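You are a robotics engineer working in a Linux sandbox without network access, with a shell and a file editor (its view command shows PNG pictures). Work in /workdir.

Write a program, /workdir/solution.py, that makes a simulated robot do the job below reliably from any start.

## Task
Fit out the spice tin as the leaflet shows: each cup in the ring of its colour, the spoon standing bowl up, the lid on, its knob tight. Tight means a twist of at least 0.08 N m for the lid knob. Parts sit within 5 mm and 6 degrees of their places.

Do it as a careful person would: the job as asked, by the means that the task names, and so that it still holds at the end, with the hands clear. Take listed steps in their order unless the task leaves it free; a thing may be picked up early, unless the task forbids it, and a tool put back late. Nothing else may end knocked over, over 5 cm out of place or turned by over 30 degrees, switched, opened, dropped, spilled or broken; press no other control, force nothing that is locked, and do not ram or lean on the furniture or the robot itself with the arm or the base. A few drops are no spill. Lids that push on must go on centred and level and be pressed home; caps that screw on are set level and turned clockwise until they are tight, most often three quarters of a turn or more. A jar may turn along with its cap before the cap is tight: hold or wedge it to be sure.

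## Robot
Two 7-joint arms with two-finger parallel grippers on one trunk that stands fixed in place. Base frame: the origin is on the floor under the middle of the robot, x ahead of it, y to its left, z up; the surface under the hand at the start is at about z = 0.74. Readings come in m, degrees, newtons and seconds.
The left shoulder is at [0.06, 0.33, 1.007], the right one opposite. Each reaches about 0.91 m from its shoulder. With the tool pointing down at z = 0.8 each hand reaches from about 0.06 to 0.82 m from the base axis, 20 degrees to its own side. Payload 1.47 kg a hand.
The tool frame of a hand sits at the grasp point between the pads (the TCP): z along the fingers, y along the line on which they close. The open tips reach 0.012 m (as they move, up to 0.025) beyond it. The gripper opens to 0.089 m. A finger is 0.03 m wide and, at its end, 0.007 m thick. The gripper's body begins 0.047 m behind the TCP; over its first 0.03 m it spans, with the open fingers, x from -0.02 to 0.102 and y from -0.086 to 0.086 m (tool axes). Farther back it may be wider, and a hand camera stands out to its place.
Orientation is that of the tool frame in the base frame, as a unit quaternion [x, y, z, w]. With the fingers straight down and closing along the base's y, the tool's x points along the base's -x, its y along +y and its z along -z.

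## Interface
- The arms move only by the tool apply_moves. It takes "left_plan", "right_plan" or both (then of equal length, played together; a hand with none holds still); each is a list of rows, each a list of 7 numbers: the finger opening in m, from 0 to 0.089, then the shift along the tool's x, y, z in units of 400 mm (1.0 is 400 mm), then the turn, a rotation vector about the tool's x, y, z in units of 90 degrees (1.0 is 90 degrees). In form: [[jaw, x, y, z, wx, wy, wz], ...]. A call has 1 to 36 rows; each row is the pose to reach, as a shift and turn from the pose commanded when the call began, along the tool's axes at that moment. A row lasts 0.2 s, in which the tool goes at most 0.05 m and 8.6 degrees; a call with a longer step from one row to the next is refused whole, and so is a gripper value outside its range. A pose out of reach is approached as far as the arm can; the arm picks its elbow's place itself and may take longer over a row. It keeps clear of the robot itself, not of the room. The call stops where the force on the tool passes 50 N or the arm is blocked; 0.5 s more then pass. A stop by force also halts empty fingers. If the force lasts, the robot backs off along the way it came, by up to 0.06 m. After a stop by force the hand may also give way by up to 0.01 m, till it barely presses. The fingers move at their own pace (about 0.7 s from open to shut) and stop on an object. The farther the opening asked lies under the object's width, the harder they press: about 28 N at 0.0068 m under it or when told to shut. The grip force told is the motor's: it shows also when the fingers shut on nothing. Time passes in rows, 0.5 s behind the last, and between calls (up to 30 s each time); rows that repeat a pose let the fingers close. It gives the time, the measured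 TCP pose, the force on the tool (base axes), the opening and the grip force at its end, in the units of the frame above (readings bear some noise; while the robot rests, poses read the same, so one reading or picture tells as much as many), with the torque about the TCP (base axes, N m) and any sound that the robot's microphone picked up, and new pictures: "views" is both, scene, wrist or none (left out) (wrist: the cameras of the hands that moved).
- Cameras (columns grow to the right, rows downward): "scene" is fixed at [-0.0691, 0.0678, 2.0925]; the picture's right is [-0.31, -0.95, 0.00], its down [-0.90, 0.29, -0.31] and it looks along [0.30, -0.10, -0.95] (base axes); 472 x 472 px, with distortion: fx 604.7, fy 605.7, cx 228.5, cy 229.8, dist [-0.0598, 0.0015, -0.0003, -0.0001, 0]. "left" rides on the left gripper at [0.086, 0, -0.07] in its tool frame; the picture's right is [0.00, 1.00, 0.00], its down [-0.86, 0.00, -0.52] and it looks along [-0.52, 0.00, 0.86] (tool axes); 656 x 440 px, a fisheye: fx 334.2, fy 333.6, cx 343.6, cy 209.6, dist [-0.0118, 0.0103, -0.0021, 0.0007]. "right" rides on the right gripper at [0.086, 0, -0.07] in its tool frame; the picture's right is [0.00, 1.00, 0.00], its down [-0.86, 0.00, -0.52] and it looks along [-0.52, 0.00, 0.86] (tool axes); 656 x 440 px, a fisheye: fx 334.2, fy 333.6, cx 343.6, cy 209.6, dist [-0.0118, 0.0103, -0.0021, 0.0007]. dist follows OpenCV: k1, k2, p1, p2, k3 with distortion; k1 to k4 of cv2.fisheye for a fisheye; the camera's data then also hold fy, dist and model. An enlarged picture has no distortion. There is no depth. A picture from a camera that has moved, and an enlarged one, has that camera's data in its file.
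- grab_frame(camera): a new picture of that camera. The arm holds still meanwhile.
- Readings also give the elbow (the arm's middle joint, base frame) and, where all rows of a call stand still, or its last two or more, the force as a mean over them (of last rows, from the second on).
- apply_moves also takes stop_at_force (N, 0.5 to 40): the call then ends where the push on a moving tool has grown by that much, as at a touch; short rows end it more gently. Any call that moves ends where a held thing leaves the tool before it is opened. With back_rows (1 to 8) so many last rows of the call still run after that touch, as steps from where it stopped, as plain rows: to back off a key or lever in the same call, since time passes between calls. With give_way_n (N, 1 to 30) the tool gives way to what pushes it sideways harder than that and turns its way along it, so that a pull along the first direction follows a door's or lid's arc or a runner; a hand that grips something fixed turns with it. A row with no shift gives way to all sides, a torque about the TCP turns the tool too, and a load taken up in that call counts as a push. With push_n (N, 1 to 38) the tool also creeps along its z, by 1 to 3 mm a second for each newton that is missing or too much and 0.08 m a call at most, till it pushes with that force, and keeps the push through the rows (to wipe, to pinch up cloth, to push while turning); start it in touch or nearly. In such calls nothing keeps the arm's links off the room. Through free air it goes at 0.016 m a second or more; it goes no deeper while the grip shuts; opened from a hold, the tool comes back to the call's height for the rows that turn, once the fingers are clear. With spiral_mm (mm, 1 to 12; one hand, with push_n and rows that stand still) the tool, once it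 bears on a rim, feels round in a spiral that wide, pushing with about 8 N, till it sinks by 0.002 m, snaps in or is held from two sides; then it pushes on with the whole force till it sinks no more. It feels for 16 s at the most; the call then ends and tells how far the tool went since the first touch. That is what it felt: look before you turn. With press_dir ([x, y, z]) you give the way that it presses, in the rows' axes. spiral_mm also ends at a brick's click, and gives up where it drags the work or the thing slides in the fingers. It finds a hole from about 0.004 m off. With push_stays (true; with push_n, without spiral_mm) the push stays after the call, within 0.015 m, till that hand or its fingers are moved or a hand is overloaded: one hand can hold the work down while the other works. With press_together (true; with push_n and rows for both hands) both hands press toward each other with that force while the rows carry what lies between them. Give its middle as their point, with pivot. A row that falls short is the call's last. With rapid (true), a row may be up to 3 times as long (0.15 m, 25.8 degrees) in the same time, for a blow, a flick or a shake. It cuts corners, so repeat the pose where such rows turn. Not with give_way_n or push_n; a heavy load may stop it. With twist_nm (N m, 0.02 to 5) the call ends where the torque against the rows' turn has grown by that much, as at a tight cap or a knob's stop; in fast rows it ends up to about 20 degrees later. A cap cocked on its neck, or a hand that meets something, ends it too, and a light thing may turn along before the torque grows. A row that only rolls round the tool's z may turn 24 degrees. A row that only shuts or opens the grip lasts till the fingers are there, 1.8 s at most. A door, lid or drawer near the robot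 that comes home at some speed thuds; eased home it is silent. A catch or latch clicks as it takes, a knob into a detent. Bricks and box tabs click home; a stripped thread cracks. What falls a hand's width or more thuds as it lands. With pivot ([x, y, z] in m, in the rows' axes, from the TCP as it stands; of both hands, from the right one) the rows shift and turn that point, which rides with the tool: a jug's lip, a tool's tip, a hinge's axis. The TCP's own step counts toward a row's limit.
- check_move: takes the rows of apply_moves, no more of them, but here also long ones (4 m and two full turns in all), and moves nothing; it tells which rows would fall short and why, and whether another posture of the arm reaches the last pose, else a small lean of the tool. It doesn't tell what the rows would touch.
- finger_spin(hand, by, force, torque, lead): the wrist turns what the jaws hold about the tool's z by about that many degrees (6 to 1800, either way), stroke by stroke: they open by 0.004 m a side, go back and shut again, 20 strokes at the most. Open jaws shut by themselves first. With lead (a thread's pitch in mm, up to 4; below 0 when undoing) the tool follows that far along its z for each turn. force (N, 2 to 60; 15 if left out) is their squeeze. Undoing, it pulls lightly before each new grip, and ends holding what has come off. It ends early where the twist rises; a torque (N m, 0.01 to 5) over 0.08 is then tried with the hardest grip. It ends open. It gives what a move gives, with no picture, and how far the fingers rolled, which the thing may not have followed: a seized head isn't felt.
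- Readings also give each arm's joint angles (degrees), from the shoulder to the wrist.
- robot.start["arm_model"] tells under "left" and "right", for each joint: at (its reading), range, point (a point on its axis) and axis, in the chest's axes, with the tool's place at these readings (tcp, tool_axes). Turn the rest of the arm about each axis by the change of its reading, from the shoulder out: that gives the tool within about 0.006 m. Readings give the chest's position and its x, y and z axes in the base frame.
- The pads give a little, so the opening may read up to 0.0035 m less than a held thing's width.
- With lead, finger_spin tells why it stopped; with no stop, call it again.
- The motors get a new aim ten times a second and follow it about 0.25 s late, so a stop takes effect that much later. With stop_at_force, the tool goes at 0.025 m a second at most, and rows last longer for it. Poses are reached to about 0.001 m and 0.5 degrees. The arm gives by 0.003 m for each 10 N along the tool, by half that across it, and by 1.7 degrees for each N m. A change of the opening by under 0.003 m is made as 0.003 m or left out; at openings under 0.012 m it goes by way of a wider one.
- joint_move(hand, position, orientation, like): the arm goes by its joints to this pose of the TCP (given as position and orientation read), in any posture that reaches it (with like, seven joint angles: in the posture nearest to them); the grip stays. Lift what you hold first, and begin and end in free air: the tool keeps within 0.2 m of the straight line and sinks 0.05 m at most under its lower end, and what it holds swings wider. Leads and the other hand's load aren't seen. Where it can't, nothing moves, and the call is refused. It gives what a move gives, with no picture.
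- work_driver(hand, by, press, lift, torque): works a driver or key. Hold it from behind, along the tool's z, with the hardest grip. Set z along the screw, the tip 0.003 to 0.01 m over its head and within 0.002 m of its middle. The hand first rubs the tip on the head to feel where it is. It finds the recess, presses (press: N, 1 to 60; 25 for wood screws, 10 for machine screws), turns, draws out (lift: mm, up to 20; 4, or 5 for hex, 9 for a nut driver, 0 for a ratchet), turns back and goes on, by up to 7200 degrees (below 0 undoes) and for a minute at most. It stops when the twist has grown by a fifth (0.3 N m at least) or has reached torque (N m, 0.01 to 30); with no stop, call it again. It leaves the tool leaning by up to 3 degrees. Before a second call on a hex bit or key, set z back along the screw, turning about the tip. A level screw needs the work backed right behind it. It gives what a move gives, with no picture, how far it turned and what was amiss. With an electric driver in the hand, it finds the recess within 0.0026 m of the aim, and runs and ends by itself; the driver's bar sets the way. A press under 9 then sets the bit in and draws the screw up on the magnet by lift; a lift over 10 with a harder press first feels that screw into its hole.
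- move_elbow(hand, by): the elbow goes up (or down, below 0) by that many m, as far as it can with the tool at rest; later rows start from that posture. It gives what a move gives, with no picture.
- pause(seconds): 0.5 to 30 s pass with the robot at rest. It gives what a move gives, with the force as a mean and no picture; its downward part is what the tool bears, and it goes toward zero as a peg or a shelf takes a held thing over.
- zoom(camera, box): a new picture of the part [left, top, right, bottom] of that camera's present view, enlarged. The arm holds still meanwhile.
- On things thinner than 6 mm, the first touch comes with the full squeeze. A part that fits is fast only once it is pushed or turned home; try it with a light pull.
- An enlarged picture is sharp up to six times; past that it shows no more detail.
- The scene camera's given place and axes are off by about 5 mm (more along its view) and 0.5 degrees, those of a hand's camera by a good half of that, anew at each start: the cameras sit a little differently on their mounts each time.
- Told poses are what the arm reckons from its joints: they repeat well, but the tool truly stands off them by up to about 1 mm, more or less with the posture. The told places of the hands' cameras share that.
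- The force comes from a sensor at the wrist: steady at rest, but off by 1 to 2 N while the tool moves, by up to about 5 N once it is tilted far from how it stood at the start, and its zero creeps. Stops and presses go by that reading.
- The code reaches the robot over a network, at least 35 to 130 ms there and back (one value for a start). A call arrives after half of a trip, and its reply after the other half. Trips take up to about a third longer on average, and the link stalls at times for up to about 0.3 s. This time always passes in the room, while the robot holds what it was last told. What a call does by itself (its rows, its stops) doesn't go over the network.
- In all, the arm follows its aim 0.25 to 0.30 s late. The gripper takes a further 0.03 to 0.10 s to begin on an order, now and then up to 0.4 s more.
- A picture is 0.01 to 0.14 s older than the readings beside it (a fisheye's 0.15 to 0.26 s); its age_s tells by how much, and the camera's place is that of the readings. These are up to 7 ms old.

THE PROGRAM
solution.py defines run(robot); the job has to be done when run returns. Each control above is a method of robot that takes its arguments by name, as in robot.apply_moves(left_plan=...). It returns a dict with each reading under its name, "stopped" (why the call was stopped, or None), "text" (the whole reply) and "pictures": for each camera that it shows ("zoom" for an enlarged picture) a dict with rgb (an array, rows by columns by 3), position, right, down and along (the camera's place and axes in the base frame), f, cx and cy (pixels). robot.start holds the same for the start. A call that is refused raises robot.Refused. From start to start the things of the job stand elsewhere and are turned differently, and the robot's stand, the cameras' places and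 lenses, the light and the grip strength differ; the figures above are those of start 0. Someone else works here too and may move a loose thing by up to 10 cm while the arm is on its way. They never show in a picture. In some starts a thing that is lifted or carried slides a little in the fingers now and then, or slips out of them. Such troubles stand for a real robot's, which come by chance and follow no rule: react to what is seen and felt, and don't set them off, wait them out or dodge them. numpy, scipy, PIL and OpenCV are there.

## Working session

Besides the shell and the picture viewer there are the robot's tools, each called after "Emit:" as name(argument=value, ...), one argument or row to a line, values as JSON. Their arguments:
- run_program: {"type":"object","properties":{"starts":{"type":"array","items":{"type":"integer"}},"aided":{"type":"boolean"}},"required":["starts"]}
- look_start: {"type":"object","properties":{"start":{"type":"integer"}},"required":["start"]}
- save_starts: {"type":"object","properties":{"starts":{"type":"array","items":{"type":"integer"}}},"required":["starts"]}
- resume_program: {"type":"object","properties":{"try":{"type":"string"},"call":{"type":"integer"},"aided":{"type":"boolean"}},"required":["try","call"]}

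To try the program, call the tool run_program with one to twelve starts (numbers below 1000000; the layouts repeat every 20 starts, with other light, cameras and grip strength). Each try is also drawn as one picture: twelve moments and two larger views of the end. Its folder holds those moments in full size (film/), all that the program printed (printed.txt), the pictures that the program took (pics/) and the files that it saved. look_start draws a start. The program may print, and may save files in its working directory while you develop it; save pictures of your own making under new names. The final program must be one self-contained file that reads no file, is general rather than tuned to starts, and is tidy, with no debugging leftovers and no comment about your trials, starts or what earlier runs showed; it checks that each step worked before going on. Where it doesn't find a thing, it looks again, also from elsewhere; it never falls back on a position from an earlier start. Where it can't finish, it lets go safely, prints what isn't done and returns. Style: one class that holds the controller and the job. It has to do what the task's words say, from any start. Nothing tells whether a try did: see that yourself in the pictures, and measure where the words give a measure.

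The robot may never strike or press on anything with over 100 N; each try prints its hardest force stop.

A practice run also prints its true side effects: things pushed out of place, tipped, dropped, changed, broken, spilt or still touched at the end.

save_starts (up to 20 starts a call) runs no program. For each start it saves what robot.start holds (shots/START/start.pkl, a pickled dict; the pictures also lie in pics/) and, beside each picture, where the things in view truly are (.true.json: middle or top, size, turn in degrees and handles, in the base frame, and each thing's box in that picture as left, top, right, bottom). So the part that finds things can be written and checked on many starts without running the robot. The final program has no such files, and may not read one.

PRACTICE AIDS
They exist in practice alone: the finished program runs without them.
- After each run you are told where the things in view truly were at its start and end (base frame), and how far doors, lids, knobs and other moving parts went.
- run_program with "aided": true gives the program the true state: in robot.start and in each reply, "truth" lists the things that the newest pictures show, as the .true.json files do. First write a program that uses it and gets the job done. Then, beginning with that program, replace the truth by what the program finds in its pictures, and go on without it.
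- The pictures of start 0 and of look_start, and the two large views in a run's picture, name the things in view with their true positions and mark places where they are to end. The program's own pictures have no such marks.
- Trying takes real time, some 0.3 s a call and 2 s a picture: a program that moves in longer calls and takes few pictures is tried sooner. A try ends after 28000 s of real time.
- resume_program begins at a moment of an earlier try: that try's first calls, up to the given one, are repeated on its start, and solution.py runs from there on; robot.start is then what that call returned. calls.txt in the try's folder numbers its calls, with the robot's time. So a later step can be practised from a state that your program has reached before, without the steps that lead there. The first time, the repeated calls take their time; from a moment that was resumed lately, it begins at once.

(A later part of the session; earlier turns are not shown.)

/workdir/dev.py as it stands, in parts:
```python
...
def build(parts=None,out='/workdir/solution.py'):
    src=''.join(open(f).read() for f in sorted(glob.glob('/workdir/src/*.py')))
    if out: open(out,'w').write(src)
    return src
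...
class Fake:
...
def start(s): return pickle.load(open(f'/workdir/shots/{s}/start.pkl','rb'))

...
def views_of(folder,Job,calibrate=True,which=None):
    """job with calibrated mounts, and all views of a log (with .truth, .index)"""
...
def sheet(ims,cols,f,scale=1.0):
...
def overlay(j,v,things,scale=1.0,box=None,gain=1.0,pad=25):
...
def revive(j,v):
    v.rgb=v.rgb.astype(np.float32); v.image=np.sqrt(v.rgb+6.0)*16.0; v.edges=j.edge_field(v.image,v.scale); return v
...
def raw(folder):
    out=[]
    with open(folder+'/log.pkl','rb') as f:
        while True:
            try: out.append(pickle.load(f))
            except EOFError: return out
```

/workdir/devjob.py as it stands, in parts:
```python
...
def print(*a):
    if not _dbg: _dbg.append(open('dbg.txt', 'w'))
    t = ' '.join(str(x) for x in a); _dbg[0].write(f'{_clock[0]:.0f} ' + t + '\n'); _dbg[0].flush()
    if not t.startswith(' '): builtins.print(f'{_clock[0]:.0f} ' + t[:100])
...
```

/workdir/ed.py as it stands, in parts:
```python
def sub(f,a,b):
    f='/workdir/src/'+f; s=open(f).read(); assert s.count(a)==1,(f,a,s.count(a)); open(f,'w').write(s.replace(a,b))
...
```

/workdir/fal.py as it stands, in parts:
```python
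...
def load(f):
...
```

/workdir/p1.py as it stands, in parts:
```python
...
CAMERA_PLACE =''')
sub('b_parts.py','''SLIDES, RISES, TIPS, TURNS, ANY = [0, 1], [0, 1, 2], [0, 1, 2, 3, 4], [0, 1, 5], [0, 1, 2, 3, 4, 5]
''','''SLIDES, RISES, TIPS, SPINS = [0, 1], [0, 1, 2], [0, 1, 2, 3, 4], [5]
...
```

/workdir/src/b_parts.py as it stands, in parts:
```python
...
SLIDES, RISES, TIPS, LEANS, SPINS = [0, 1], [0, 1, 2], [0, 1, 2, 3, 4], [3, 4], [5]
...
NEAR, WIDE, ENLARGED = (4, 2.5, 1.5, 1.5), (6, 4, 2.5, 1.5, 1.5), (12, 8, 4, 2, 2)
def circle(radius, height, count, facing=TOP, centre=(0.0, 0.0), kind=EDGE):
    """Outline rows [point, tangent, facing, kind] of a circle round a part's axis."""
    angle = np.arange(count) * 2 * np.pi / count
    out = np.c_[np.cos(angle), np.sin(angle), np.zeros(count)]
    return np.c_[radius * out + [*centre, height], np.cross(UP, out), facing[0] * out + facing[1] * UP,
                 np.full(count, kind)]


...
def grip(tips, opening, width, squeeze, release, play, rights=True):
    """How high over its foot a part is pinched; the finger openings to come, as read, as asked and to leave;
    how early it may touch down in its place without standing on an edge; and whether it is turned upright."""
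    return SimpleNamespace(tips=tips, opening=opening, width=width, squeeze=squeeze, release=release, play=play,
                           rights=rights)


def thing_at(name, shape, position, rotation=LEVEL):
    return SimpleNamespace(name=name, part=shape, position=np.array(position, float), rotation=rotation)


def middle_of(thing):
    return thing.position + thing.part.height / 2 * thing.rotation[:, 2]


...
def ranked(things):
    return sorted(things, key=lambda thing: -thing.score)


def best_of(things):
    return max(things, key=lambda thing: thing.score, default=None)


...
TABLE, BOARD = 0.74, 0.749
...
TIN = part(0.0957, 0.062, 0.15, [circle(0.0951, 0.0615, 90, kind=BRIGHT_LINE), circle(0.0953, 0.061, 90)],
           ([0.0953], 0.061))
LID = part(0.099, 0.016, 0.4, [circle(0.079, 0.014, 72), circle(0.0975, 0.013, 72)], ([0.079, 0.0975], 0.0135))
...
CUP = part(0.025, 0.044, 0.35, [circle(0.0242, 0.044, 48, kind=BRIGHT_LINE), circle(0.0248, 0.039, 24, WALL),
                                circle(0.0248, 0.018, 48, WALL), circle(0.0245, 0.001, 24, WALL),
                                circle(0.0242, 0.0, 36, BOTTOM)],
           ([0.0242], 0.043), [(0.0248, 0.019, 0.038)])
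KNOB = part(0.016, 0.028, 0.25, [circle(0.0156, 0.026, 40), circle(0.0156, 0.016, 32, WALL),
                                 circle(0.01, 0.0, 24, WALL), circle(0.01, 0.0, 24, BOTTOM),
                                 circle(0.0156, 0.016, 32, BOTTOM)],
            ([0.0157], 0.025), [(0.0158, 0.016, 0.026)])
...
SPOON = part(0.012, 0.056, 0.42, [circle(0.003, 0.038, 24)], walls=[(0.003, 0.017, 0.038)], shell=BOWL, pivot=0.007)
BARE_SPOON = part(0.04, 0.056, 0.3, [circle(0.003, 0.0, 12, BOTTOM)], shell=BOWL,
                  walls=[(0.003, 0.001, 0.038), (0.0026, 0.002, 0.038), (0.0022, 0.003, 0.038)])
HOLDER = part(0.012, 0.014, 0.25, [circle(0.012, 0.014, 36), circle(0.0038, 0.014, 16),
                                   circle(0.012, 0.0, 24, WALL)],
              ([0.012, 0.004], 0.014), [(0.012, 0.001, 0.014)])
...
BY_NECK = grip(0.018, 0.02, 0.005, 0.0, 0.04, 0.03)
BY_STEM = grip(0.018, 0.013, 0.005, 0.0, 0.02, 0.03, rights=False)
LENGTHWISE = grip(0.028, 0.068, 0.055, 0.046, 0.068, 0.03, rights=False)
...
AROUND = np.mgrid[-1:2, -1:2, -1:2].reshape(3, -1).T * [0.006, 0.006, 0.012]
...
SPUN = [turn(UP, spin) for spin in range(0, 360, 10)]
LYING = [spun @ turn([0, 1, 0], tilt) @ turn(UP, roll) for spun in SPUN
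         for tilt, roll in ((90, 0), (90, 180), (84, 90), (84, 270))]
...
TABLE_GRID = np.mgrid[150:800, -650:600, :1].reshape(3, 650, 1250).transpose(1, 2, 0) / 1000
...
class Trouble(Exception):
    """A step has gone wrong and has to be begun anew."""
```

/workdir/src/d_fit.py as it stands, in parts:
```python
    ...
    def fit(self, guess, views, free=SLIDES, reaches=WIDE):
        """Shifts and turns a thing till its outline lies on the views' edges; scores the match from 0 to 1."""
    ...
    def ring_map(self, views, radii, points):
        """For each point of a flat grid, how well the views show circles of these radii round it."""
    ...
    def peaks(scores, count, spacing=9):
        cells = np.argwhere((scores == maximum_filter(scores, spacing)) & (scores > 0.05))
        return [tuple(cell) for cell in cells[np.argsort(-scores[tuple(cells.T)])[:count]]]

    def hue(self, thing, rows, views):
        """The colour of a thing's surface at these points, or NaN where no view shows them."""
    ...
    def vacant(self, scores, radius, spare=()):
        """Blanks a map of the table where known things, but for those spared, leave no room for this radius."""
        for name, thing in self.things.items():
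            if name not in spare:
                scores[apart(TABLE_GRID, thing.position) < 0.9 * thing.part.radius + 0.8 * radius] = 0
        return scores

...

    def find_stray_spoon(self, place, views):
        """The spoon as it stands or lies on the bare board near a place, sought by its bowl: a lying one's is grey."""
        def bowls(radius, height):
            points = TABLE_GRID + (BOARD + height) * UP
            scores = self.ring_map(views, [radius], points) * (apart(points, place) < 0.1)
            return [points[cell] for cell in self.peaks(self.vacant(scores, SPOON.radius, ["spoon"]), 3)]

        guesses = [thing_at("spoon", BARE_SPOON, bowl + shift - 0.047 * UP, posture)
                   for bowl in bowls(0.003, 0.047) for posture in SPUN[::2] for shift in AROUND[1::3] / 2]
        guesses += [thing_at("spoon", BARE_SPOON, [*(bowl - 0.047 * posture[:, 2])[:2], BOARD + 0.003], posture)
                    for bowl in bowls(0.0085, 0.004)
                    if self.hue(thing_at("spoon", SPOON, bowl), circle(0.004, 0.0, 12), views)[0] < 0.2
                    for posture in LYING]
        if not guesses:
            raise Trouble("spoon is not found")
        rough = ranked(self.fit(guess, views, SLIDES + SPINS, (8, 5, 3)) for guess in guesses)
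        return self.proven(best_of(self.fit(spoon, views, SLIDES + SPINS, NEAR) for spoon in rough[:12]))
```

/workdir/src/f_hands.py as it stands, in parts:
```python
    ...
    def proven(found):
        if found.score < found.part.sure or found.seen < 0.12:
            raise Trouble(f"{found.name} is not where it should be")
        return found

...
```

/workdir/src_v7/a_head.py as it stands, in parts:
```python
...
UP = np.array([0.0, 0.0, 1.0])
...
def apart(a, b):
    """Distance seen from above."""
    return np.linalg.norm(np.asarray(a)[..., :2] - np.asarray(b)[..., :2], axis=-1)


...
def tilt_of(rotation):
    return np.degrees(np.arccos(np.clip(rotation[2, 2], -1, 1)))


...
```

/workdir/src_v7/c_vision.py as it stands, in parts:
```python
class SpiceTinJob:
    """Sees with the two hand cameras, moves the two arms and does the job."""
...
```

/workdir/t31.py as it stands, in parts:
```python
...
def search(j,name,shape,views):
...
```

```bash
cd /workdir && cat > t58.py <<'EOF'
"""caches the stray searches' views"""
from dev import *
exec(build(out=None))
out=[]
for run in sorted(sum([glob.glob(f'runs/{r}*') for r in sys.argv[1:]],[])):
    L=raw(run); first=[i for i,(n,k,o) in enumerate(L) if n=='grab_frame'][:10]
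    z=[i for i,(n,k,o) in enumerate(L) if n=='zoom' and k['box'][2]-k['box'][0]>220]
    j,views=views_of(run,SpiceTinJob,which=lambda i:i in z or i in first); V=[v for v in views if v.index in z]
    for g in range(0,len(V)-2,3):
        T={}
        for n,k,o in L[:V[g+2].index+1]:
            if isinstance(o,dict): T.update({t['name']:t for t in o.get('truth',[])})
        vs=[]
        for v in V[g:g+3]:
            d=dict(vars(v)); d['rgb']=v.rgb.astype('u1'); d.pop('image'); d.pop('edges'); vs.append(d)
        out.append((run,T,vs))
pickle.dump(out,open('stray.pkl','wb'))
print(len(out))
EOF
python3 t58.py 052
cat > t59.py <<'EOF'
from dev import *
exec(build(out=None))
cases=pickle.load(open('stray.pkl','rb'))
sel=[int(a) for a in sys.argv[1:]] or range(len(cases))
ims=[]
for i in sel:
    run,T,vs=cases[i]
    j=SpiceTinJob(Fake(start(0))); V=[revive(j,SimpleNamespace(**d)) for d in vs]
    j.things={'tin':thing_at('tin',TIN,[*T['spice tin']['centre'][:2],BOARD]),'lid':thing_at('lid',LID,[*T['spice tin lid']['centre'][:2],BOARD]),'knob':thing_at('knob',KNOB,[*T['lid knob']['centre'][:2],BOARD])}
    j.things['holder']=thing_at('holder',HOLDER,j.things['tin'].position+[-.095,-.125,0])
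    for n,t in T.items():
        if n.endswith(' cup'): j.things[n]=thing_at(n,CUP,[*t['centre'][:2],t['centre'][2]-.022])
    c=np.array(T['spice spoon']['centre']); place=np.r_[V[0].tool[0][:2],BOARD]
    j.proven=lambda f:f
    t0=time.time(); s=j.find_stray_spoon(place,V)
    print(i,run[5:],T['spice spoon']['tilt'],'found',round(s.score,2),round(s.seen,2),round(tilt_of(s.rotation)),(middle_of(s)-c)*1e3,'tin dist',apart(s.position,j.things['tin'].position).round(3),round(time.time()-t0),flush=True)
    ims+=[overlay(j,v,[s],1.0,box=330,pad=60) for v in V]
sheet(ims[:12],3,'v.png')
EOF
python3 t59.py 1 9 11
```

```text
16
1 052_start443 90 found 0.44 20.25 90 [-0.19 35.63  0.  ] tin dist 0.094 19
9 052_start445 90 found 0.41 28.33 90 [-8.53 34.04  0.  ] tin dist 0.105 19
11 052_start445 90 found 0.42 22.17 90 [-7.93 34.61  0.  ] tin dist 0.103 19
```

View /workdir/v.png

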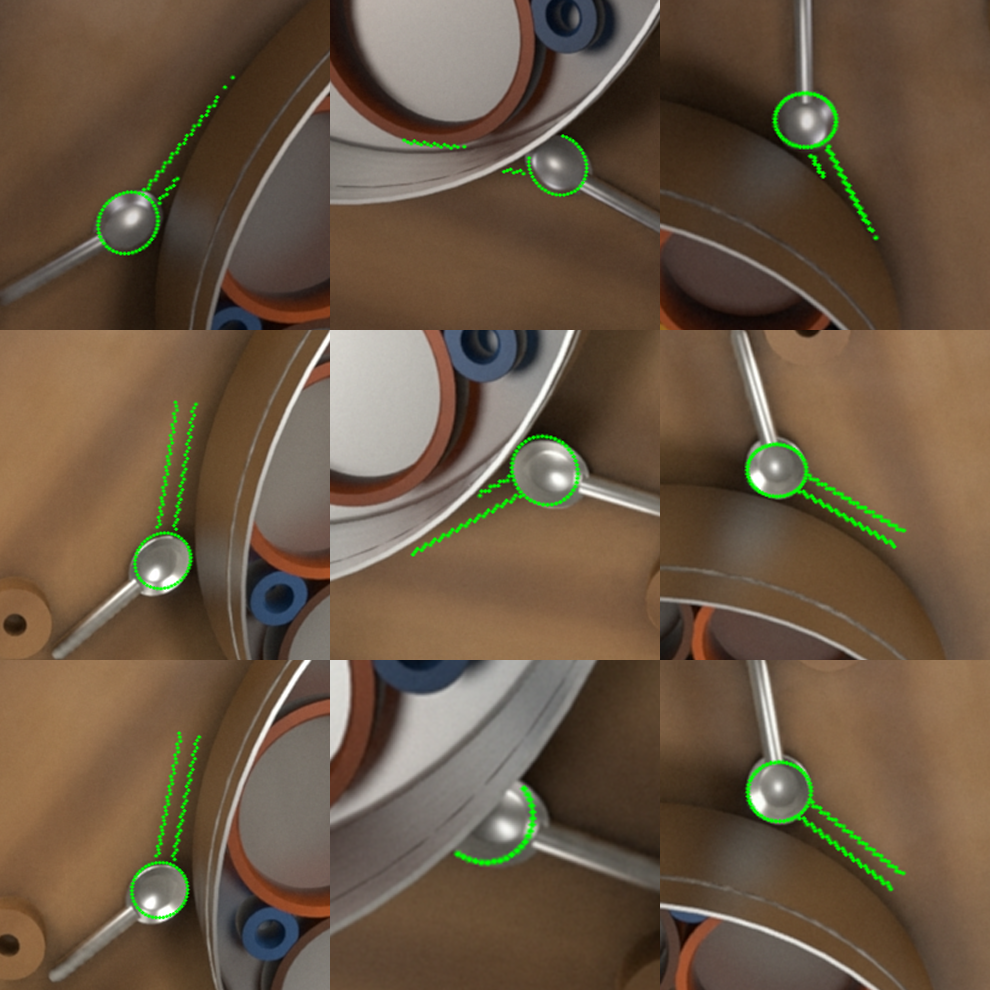

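```bash
cd /workdir && cat ed.py && python3 - <<'EOF'
p='src/d_fit.py'; s=open(p).read()
old=s[s.index('    def find_stray_spoon'):]
new='''    def find_stray_spoon(self, place, views):
        """The spoon as it stands or lies on the bare board near a place. It is sought by its bowl and, lying,
        by the grey of its bowl and stem."""
        def bowls(radius, height):
            points = TABLE_GRID + (BOARD + height) * UP
            scores = self.ring_map(views, [radius], points) * (apart(points, place) < 0.1)
            return [points[cell] for cell in self.peaks(self.vacant(scores, SPOON.radius, ["spoon"]), 3)]

        def grey(point):
            return self.hue(thing_at("spoon", SPOON, point), circle(0.002, 0.0, 12), views)[0] < 0.18

        guesses = [thing_at("spoon", BARE_SPOON, bowl + shift - 0.047 * UP, posture)
                   for bowl in bowls(0.003, 0.047) for posture in SPUN[::2] for shift in AROUND[1::3] / 2]
        guesses += [thing_at("spoon", BARE_SPOON, [*(bowl - 0.047 * posture[:, 2])[:2], BOARD + 0.003], posture)
                    for bowl in filter(grey, bowls(0.0085, 0.004)) for posture in LYING
                    if grey(bowl - 0.017 * posture[:, 2])]
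        if not guesses:
            raise Trouble("spoon is not found")
        rough = ranked(self.fit(guess, views, SLIDES + SPINS, (8, 5, 3)) for guess in guesses)
        return self.proven(best_of(self.fit(spoon, views, SLIDES + SPINS, NEAR) for spoon in rough[:12]))
'''
open(p,'w').write(s.replace(old,new))
EOF
time python3 t59.py
```

```text
def sub(f,a,b):
    f='/workdir/src/'+f; s=open(f).read(); assert s.count(a)==1,(f,a,s.count(a)); open(f,'w').write(s.replace(a,b))
def func(f,name,new):
    """replace a method"""
    import re
    f='/workdir/src/'+f; s=open(f).read()
    m=re.search(r'^    def '+name+r'\(.*?(?=^    def |^    @|^    # ---|^\S|\Z)',s,re.S|re.M); assert m,name
    tail=m.group(0)[len(m.group(0).rstrip('\n')):]
    open(f,'w').write(s[:m.start()]+(new.strip('\n')+tail if new.strip() else '')+s[m.end():])
0 052_start440 0 found 0.41 29.42 0 [ 0.53 -0.1   0.  ] tin dist 0.129 14
1 052_start443 90 found 0.43 30.58 90 [ 0.11 -1.45  0.  ] tin dist 0.146 16
2 052_start443 90 found 0.48 24.5 90 [ 0.13 -0.05  0.  ] tin dist 0.145 16
3 052_start443 90 found 0.36 31.5 90 [ 1.4  -0.89  0.  ] tin dist 0.185 15
4 052_start443 90 found 0.43 30.5 90 [ 0.83 -1.96  0.  ] tin dist 0.174 15
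5 052_start443 0 found 0.37 28.58 0 [ 0.31 -1.3   0.  ] tin dist 0.184 14
6 052_start444 90 found 0.48 31.5 90 [-0.7  -0.52  0.  ] tin dist 0.131 15
7 052_start444 90 found 0.52 30.5 90 [-0.75  0.38  0.  ] tin dist 0.247 15
8 052_start444 0 found 0.38 28.08 0 [-0.65 -0.58  0.  ] tin dist 0.246 15
9 052_start445 90 found 0.4 31.5 90 [ 0.46 -0.31  0.  ] tin dist 0.148 17
10 052_start445 90 found 0.44 29.25 90 [-0.34  0.43  0.  ] tin dist 0.148 18
11 052_start445 90 found 0.39 29.25 90 [-0.15 -0.1   0.  ] tin dist 0.148 18
12 052_start445 90 found 0.43 27.0 84 [-0.24 -0.77  2.93] tin dist 0.15 19
13 052_start445 90 found 0.42 29.42 90 [-0.16  0.2   0.  ] tin dist 0.149 19
14 052_start445 90 found 0.48 26.08 90 [-0.01  0.06  0.  ] tin dist 0.149 17
15 052_start445 90 found 0.46 29.42 90 [ 0.41 -0.17  0.  ] tin dist 0.149 16
real	4m24.209s
user	4m22.442s
sys	0m1.236s
```

```bash
cd /workdir && python3 - <<'EOF'
from ed import *
sub('b_parts.py','BY_STEM = grip(0.018,','BY_STEM = grip(0.016,')
EOF
HOOK=hook_spoon.py python3 mk.py && python3 -m py_compile solution.py
```

```text
(no output)
```

Emit:
run_program(
  starts=[443,445,446,447],
  aided=true,
)

```text
start 443: the program ran to its end; ended at 461 s after 205 calls; force stops 0; side effects: none; picture: runs/053_start443/film.png
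truly, at the start (base frame, m): cup frame middle [0.465, 0.164, 0.757], turned -112.0 degrees; turmeric cup middle [0.276, -0.286, 0.771], turned 1.0 degrees; chilli cup middle [0.259, -0.02, 0.771], turned 36.0 degrees; cardamom cup middle [0.294, -0.374, 0.771], turned -90.0 degrees; salt cup middle [0.253, 0.176, 0.771], turned -59.0 degrees; peppercorn cup middle [0.253, -0.108, 0.771], turned 89.0 degrees; masala cup middle [0.242, 0.084, 0.769], turned 73.0 degrees; clove cup middle [0.294, -0.198, 0.771], turned -90.0 degrees; spice spoon middle [0.361, -0.235, 0.777], turned -90.0 degrees; spice tin lid middle [0.456, -0.355, 0.763], turned -90.0 degrees; lid knob middle [0.361, 0.018, 0.763], turned -90.0 degrees; spice tin middle [0.456, -0.11, 0.78], turned -90.0 degrees; spice board middle [0.406, -0.11, 0.751], turned -90.0 degrees; spice tin leaflet middle [0.754, -0.146, 0.873], turned -70.0 degrees; yellow napkin middle [0.576, 0.415, 0.756], its own corners [[0.616, 0.45, 0.741], [0.66, 0.347, 0.75], [0.582, 0.286, 0.741], [0.443, 0.523, 0.741]], 34% lying open
truly, at the end (base frame, m): cup frame middle [0.457, -0.11, 0.76], turned -90.0 degrees; turmeric cup middle [0.276, -0.286, 0.771], turned 1.0 degrees; chilli cup middle [0.259, -0.02, 0.771], turned 36.0 degrees; cardamom cup middle [0.294, -0.374, 0.771], turned -90.0 degrees; salt cup middle [0.253, 0.176, 0.771], turned -59.0 degrees; peppercorn cup middle [0.253, -0.108, 0.771], turned 89.0 degrees; masala cup middle [0.242, 0.084, 0.769], turned 73.0 degrees; clove cup middle [0.294, -0.198, 0.771], turned -90.0 degrees; spice spoon middle [0.419, -0.176, 0.78], turned -90.0 degrees; spice tin lid middle [0.456, -0.355, 0.763], turned -90.0 degrees; lid knob middle [0.361, 0.018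, 0.763], turned -90.0 degrees
109 DROP spoon 2 0.14 ([0.404, -0.217, 0.752], 90, -59.0, array([0.043, 0.018, 0.003]))
109 Step 'spoon': test drop.
163 stray spoon sought
209 Step 'spoon': the fingers didn't shut on it.
262 stray spoon sought
316 set down spoon [0.445 0.075 0.752]
374 set down spoon [0.445 0.075 0.749]
461 Not done: yellow, orange, white, red, brown, black, green, lid, knob

start 445: the program ran to its end; ended at 762 s after 357 calls; force stops 0; side effects: none; picture: runs/053_start445/film.png
truly, at the start (base frame, m): cup frame middle [0.456, 0.08, 0.757], turned -90.0 degrees; turmeric cup middle [0.277, -0.41, 0.771], turned 151.0 degrees; chilli cup middle [0.241, -0.042, 0.769], turned 22.0 degrees; cardamom cup middle [0.313, -0.508, 0.771], turned -103.0 degrees; salt cup middle [0.303, 0.189, 0.771], turned -28.0 degrees; peppercorn cup middle [0.294, -0.16, 0.771], turned -90.0 degrees; masala cup middle [0.292, 0.072, 0.771], turned 71.0 degrees; clove cup middle [0.272, -0.321, 0.771], turned -63.0 degrees; spice spoon middle [0.361, -0.285, 0.777], turned -90.0 degrees; spice tin lid middle [0.456, -0.405, 0.763], turned -90.0 degrees; lid knob middle [0.317, -0.021, 0.763], turned 0.0 degrees; spice tin middle [0.456, -0.16, 0.78], turned -90.0 degrees; spice board middle [0.406, -0.16, 0.751], turned -90.0 degrees; spice tin leaflet middle [0.693, -0.181, 0.873], turned -85.0 degrees; yellow napkin middle [0.576, 0.365, 0.756], its own corners [[0.616, 0.4, 0.741], [0.66, 0.297, 0.75], [0.582, 0.236, 0.741], [0.443, 0.473, 0.741]], 34% lying open
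truly, at the end (base frame, m): cup frame middle [0.456, -0.161, 0.76], turned -90.0 degrees; turmeric cup middle [0.277, -0.41, 0.771], turned 151.0 degrees; cardamom cup middle [0.313, -0.508, 0.771], turned -103.0 degrees; salt cup middle [0.303, 0.189, 0.771], turned -28.0 degrees; peppercorn cup middle [0.294, -0.16, 0.771], turned -90.0 degrees; masala cup middle [0.292, 0.072, 0.771], turned 71.0 degrees; clove cup middle [0.272, -0.321, 0.771], turned -63.0 degrees; spice spoon middle [0.395, -0.262, 0.752], turned -74.0 degrees; spice tin lid middle [0.456, -0.405, 0.763], turned -90.0 degrees; yellow napkin middle [0.576, 0.365, 0.756], its own corners [[0.616, 0.4, 0.741], [0.66, 0.297, 0.75], [0.582, 0.236, 0.741], [0.443, 0.473, 0.741]], 34% lying open
96 DROP spoon 0 0.29 ([0.395, -0.262, 0.752], 90, -74.0, array([0.034, 0.023, 0.003]))
96 Step 'spoon': test drop.
147 stray spoon sought
191 Step 'spoon': the fingers didn't shut on it.
243 stray spoon sought
292 Step 'spoon': the fingers didn't shut on it.
345 stray spoon sought
385 Step 'spoon': the fingers didn't shut on it.
436 stray spoon sought
485 Step 'spoon': the fingers didn't shut on it.
537 stray spoon sought
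578 Step 'spoon': the fingers didn't shut on it.
629 stray spoon sought
670 Step 'spoon': the fingers met something.
720 stray spoon sought
756 Step 'spoon': the fingers met something.
762 Not done: yellow, orange, white, red, brown, black, green, spoon, lid, knob

start 446: the program ran to its end; ended at 436 s after 206 calls; force stops 0; side effects: none; picture: runs/053_start446/film.png
truly, at the start (base frame, m): cup frame middle [0.456, 0.23, 0.757], turned -90.0 degrees; turmeric cup middle [0.294, -0.186, 0.771], turned -90.0 degrees; chilli cup middle [0.294, 0.078, 0.771], turned -90.0 degrees; cardamom cup middle [0.314, -0.298, 0.771], turned 88.0 degrees; salt cup middle [0.306, 0.241, 0.771], turned 77.0 degrees; peppercorn cup middle [0.282, -0.019, 0.771], turned -123.0 degrees; masala cup middle [0.294, 0.166, 0.771], turned -90.0 degrees; clove cup middle [0.294, -0.098, 0.771], turned -90.0 degrees; spice spoon middle [0.361, -0.135, 0.777], turned -90.0 degrees; spice tin lid middle [0.456, -0.255, 0.763], turned -90.0 degrees; lid knob middle [0.286, 0.311, 0.763], turned -18.0 degrees; spice tin middle [0.456, -0.01, 0.78], turned -90.0 degrees; spice board middle [0.406, -0.01, 0.751], turned -90.0 degrees; spice tin leaflet middle [0.719, -0.056, 0.873], turned -89.0 degrees; yellow napkin middle [0.576, 0.515, 0.756], its own corners [[0.617, 0.55, 0.741], [0.66, 0.447, 0.75], [0.583, 0.386, 0.741], [0.444, 0.622, 0.741]], 34% lying open
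truly, at the end (base frame, m): cup frame middle [0.457, -0.012, 0.76], turned -91.0 degrees; turmeric cup middle [0.294, -0.186, 0.771], turned -90.0 degrees; chilli cup middle [0.294, 0.078, 0.771], turned -90.0 degrees; cardamom cup middle [0.314, -0.298, 0.771], turned 88.0 degrees; salt cup middle [0.306, 0.241, 0.771], turned 77.0 degrees; peppercorn cup middle [0.282, -0.019, 0.771], turned -123.0 degrees; masala cup middle [0.294, 0.166, 0.771], turned -90.0 degrees; clove cup middle [0.294, -0.098, 0.771], turned -90.0 degrees; spice spoon middle [0.418, -0.078, 0.78], turned -90.0 degrees; spice tin lid middle [0.456, -0.255, 0.763], turned -90.0 degrees; lid knob middle [0.286, 0.311, 0.763], turned -18.0 degrees; yellow napkin middle [0.576, 0.515, 0.756], its own corners [[0.617, 0.55, 0.741], [0.66, 0.447, 0.75], [0.583, 0.386, 0.741], [0.444, 0.622, 0.741]], 34% lying open
111 DROP spoon 2 0.22 ([0.373, -0.124, 0.777], 0, -90.0, array([0.012, 0.011, 0.028]))
111 Step 'spoon': test drop.
171 stray spoon sought
191 Step 'spoon': spoon is not where it should be.
269 stray spoon sought
290 Step 'spoon': spoon is not where it should be.
365 stray spoon sought
436 Not done: yellow, orange, white, red, brown, black, green, lid, knob

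start 447: the program ran to its end; ended at 369 s after 169 calls; force stops 0; side effects: none; picture: runs/053_start447/film.png
truly, at the start (base frame, m): cup frame middle [0.578, 0.157, 0.757], turned 87.0 degrees; turmeric cup middle [0.414, -0.329, 0.771], turned 122.0 degrees; chilli cup middle [0.444, -0.022, 0.771], turned -90.0 degrees; cardamom cup middle [0.439, -0.443, 0.771], turned 105.0 degrees; salt cup middle [0.417, 0.191, 0.771], turned 140.0 degrees; peppercorn cup middle [0.409, -0.112, 0.771], turned 162.0 degrees; masala cup middle [0.425, 0.071, 0.771], turned -11.0 degrees; clove cup middle [0.406, -0.208, 0.771], turned -149.0 degrees; spice spoon middle [0.511, -0.235, 0.777], turned -90.0 degrees; spice tin lid middle [0.606, -0.355, 0.763], turned -90.0 degrees; lid knob middle [0.511, 0.018, 0.763], turned -90.0 degrees; spice board middle [0.556, -0.11, 0.751], turned -90.0 degrees; spice tin middle [0.606, -0.11, 0.78], turned -90.0 degrees
truly, at the end (base frame, m): cup frame middle [0.607, -0.11, 0.76], turned -90.0 degrees; turmeric cup middle [0.414, -0.329, 0.771], turned 122.0 degrees; chilli cup middle [0.444, -0.022, 0.771], turned -90.0 degrees; cardamom cup middle [0.439, -0.443, 0.771], turned 105.0 degrees; salt cup middle [0.417, 0.191, 0.771], turned 140.0 degrees; peppercorn cup middle [0.409, -0.112, 0.771], turned 162.0 degrees; masala cup middle [0.425, 0.071, 0.771], turned -11.0 degrees; clove cup middle [0.406, -0.208, 0.771], turned -149.0 degrees; spice spoon middle [0.57, -0.177, 0.78], turned -90.0 degrees; spice tin lid middle [0.585, -0.377, 0.763], turned -90.0 degrees; lid knob middle [0.511, 0.018, 0.763], turned -90.0 degrees
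110 DROP spoon 1 0.14 ([0.554, -0.218, 0.752], 90, -67.0, array([0.042, 0.017, 0.003]))
110 Step 'spoon': test drop.
163 stray spoon sought
223 set down spoon [0.525 0.12  0.752]
288 set down spoon [0.525 0.12  0.749]
368 Not done: yellow, orange, white, red, brown, black, green, lid, knob
```

```bash
cd /workdir && cat > t60.py <<'EOF'
from dev import *
from scipy.spatial.transform import Rotation
for run in sys.argv[1:]:
    L=raw('runs/'+run); print(run)
    for i,(n,k,o) in enumerate(L):
        if n=='apply_moves':
            h='left' if 'left_plan' in k else 'right'
            p=np.array(o[h+'_position'])
            if p[2]<0.80 and i>60 and o['clock']>100:
                R=Rotation.from_quat(o[h+'_orientation']).as_matrix()
                t=next((t for t in o.get('truth',[]) if 'spoon' in t['name']),None)
                print(i,round(o['clock']),h,(p*1000).round(1),'x',R[:,0].round(2),'jaw',k[h+'_plan'][0][0],'gap',o[h+'_finger_gap'],'F',np.round(o[h+'_ft_force'],1),o['stopped'] and o['stopped'][:30],t and (t['centre'],t['yaw']))
EOF
python3 t60.py 053_start445 053_start443
```

```text
053_start445
100 189 right [ 376.9 -268.7  788.3] x [ 0.95  0.3  -0.  ] jaw 0.013 gap 0.0122 F [0.2 0.2 1. ] stopped in row 16 (right hand) ([0.395, -0.262, 0.752], -74.0)
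101 191 right [ 376.9 -268.7  788.3] x [ 0.95  0.3  -0.  ] jaw 0.0 gap 0.0 F [0.3 0.2 0.4] None ([0.395, -0.262, 0.752], -74.0)
102 192 right [ 376.9 -268.7  788.3] x [ 0.95  0.3  -0.  ] jaw 0.008 gap 0.0082 F [0.3 0.2 0.4] None ([0.395, -0.262, 0.752], -74.0)
144 290 left [ 377.6 -268.4  789. ] x [-0.95 -0.31 -0.  ] jaw 0.013 gap 0.0122 F [0.  0.3 0.8] stopped in row 15 (left hand): ([0.395, -0.262, 0.752], -74.0)
145 292 left [ 376.3 -267.9  789.1] x [-0.95 -0.31 -0.  ] jaw 0.0 gap 0.0 F [ 0.2 -0.2 -0.1] None ([0.395, -0.262, 0.752], -74.0)
146 293 left [ 376.4 -267.9  789.1] x [-0.95 -0.31 -0.  ] jaw 0.008 gap 0.0082 F [ 0.  -0.3 -0.2] None ([0.395, -0.262, 0.752], -74.0)
186 383 right [ 377.4 -268.6  788.3] x [0.95 0.32 0.  ] jaw 0.013 gap 0.0122 F [-0.2  0.5  1.9] stopped in row 15 (right hand) ([0.395, -0.262, 0.752], -74.0)
187 385 right [ 377.4 -268.6  788.3] x [0.95 0.32 0.  ] jaw 0.0 gap 0.0 F [0.3 0.6 0.8] None ([0.395, -0.262, 0.752], -74.0)
188 386 right [ 377.4 -268.6  788.3] x [0.95 0.32 0.  ] jaw 0.008 gap 0.0082 F [0.3 0.6 0.9] None ([0.395, -0.262, 0.752], -74.0)
230 484 left [ 376.5 -269.5  788.9] x [-0.95 -0.31  0.01] jaw 0.013 gap 0.0133 F [0.2 0.2 1.3] stopped in row 16 (left hand): ([0.395, -0.262, 0.752], -74.0)
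231 485 left [ 377.  -268.9  789. ] x [-0.95 -0.31  0.01] jaw 0.0 gap 0.0 F [ 0.2 -0.5  0.1] None ([0.395, -0.262, 0.752], -74.0)
232 486 left [ 377.  -268.9  789. ] x [-0.95 -0.31  0.01] jaw 0.008 gap 0.0082 F [-0.2 -0.3  0.2] None ([0.395, -0.262, 0.752], -74.0)
272 577 right [ 376.5 -268.5  788.5] x [0.95 0.31 0.01] jaw 0.013 gap 0.0133 F [0.4 0.2 2. ] stopped in row 15 (right hand) ([0.395, -0.262, 0.752], -74.0)
273 578 right [ 376.5 -268.5  788.5] x [0.95 0.31 0.01] jaw 0.0 gap 0.0 F [0.8 0.4 0.8] None ([0.395, -0.262, 0.752], -74.0)
274 579 right [ 376.5 -268.5  788.5] x [0.95 0.31 0.01] jaw 0.008 gap 0.0082 F [0.8 0.3 0.7] None ([0.395, -0.262, 0.752], -74.0)
053_start443
102 207 right [ 386.1 -228.   788.1] x [ 0.85  0.53 -0.  ] jaw 0.013 gap 0.0132 F [-0.9 -0.6  1.9] stopped in row 15 (right hand) ([0.404, -0.217, 0.752], -59.0)
103 209 right [ 387.6 -227.8  787.9] x [ 0.85  0.53 -0.  ] jaw 0.0 gap 0.0 F [-0.3  0.   0.1] None ([0.404, -0.217, 0.752], -59.0)
104 210 right [ 387.6 -227.8  787.9] x [ 0.85  0.53 -0.  ] jaw 0.008 gap 0.008 F [-0.3  0.2  0.1] None ([0.404, -0.217, 0.752], -59.0)
147 312 left [ 392.4 -223.4  774.4] x [-0.86 -0.52  0.  ] jaw 0.013 gap 0.0124 F [ 0.5 -0.4  0.3] stopped in row 18 (left hand): ([0.404, -0.217, 0.752], -59.0)
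148 313 left [ 392.3 -223.3  774.3] x [-0.86 -0.52  0.  ] jaw 0.0 gap 0.006 F [ 0.2 -0.4  0. ] None ([0.404, -0.216, 0.752], -59.0)
149 315 left [ 392.6 -223.5  799.3] x [-0.86 -0.52  0.  ] jaw 0.0 gap 0.006 F [ 0.2 -0.7 -0.4] None ([0.404, -0.216, 0.777], -59.0)
155 327 left [450.   90.8 774.1] x [-0.26 -0.97  0.  ] jaw 0.0 gap 0.006 F [-0.2 -0.7  0.7] stopped in row 22 (left hand): ([0.453, 0.104, 0.752], -15.0)
156 328 left [450.3  90.7 774.5] x [-0.26 -0.97  0.  ] jaw 0.02 gap 0.0196 F [ 0.9 -0.9  0.9] None ([0.453, 0.104, 0.752], -15.0)
157 329 left [449.9  90.7 799.2] x [-0.26 -0.97  0.  ] jaw 0.02 gap 0.02 F [ 0.3 -0.7 -0.1] None ([0.453, 0.104, 0.752], -15.0)
168 369 left [454.7 104.5 778.8] x [ 0.23  0.84 -0.5 ] jaw 0.02 gap 0.0204 F [ 0.1 -0.7  0.1] stopped in row 16 (left hand): ([0.453, 0.104, 0.752], -15.0)
169 371 left [454.7 104.5 778.7] x [ 0.23  0.84 -0.5 ] jaw 0.0 gap 0.006 F [-0.2 -0.8 -0.4] None ([0.454, 0.104, 0.752], -15.0)
177 389 left [451.7  99.6 778. ] x [-0.13 -0.48  0.87] jaw 0.0 gap 0.006 F [-0.2 -1.  -1. ] stopped in row 22 (left hand): ([0.445, 0.074, 0.777], 159.0)
178 390 left [451.8  99.8 778. ] x [-0.13 -0.48  0.87] jaw 0.04 gap 0.04 F [-0.4 -1.  -0.8] None ([0.445, 0.075, 0.777], 159.0)
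```

```bash
cd /workdir && cp -r src src_v8 && python3 -c "from dev import *; build()" && cat > lint.py <<'EOF'
import ast,re,sys
s=open('/workdir/solution.py').read(); t=ast.parse(s)
print('lines',s.count('\n'),'max len',max(map(len,s.split('\n'))))
defs=[n.name for n in ast.walk(t) if isinstance(n,(ast.FunctionDef,ast.ClassDef))]
glob=[x.id for n in t.body if isinstance(n,ast.Assign) for tg in n.targets for x in ast.walk(tg) if isinstance(x,ast.Name)]
imps=[a.asname or a.name for n in t.body if isinstance(n,(ast.Import,ast.ImportFrom)) for a in n.names]
for n in defs+glob+imps:
    if len(re.findall(r'\b'+n+r'\b',s))<2: print('unused',n)
for f in ast.walk(t):
    if isinstance(f,ast.FunctionDef):
        st={x.id for x in ast.walk(f) if isinstance(x,ast.Name) and isinstance(x.ctx,ast.Store)}|{a.arg for a in f.args.args}
        ld={x.id for x in ast.walk(f) if isinstance(x,ast.Name) and isinstance(x.ctx,ast.Load)}
        if st-ld-{'_'}: print(f.name,'unused locals',st-ld-{'_'})
print([l for l in s.split('\n') if re.search(r'truth|open\(|pickle|print\(|sleep',l)])
EOF
python3 lint.py; python3 -m pyflakes solution.py 2>&1 | head; python3 -c "import solution" && echo ok; cp solution.py final_v8.py
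```

```text
lines 1497 max len 119
unused __init__
['                print(f"Step \'{name}\': {trouble}.")', '                print(f"While withdrawing: {trouble}.")', '        print("Not done: " + ", ".join(missing) if missing else "The spice tin is fitted out.")']
python3.13: No module named pyflakes
ok
```

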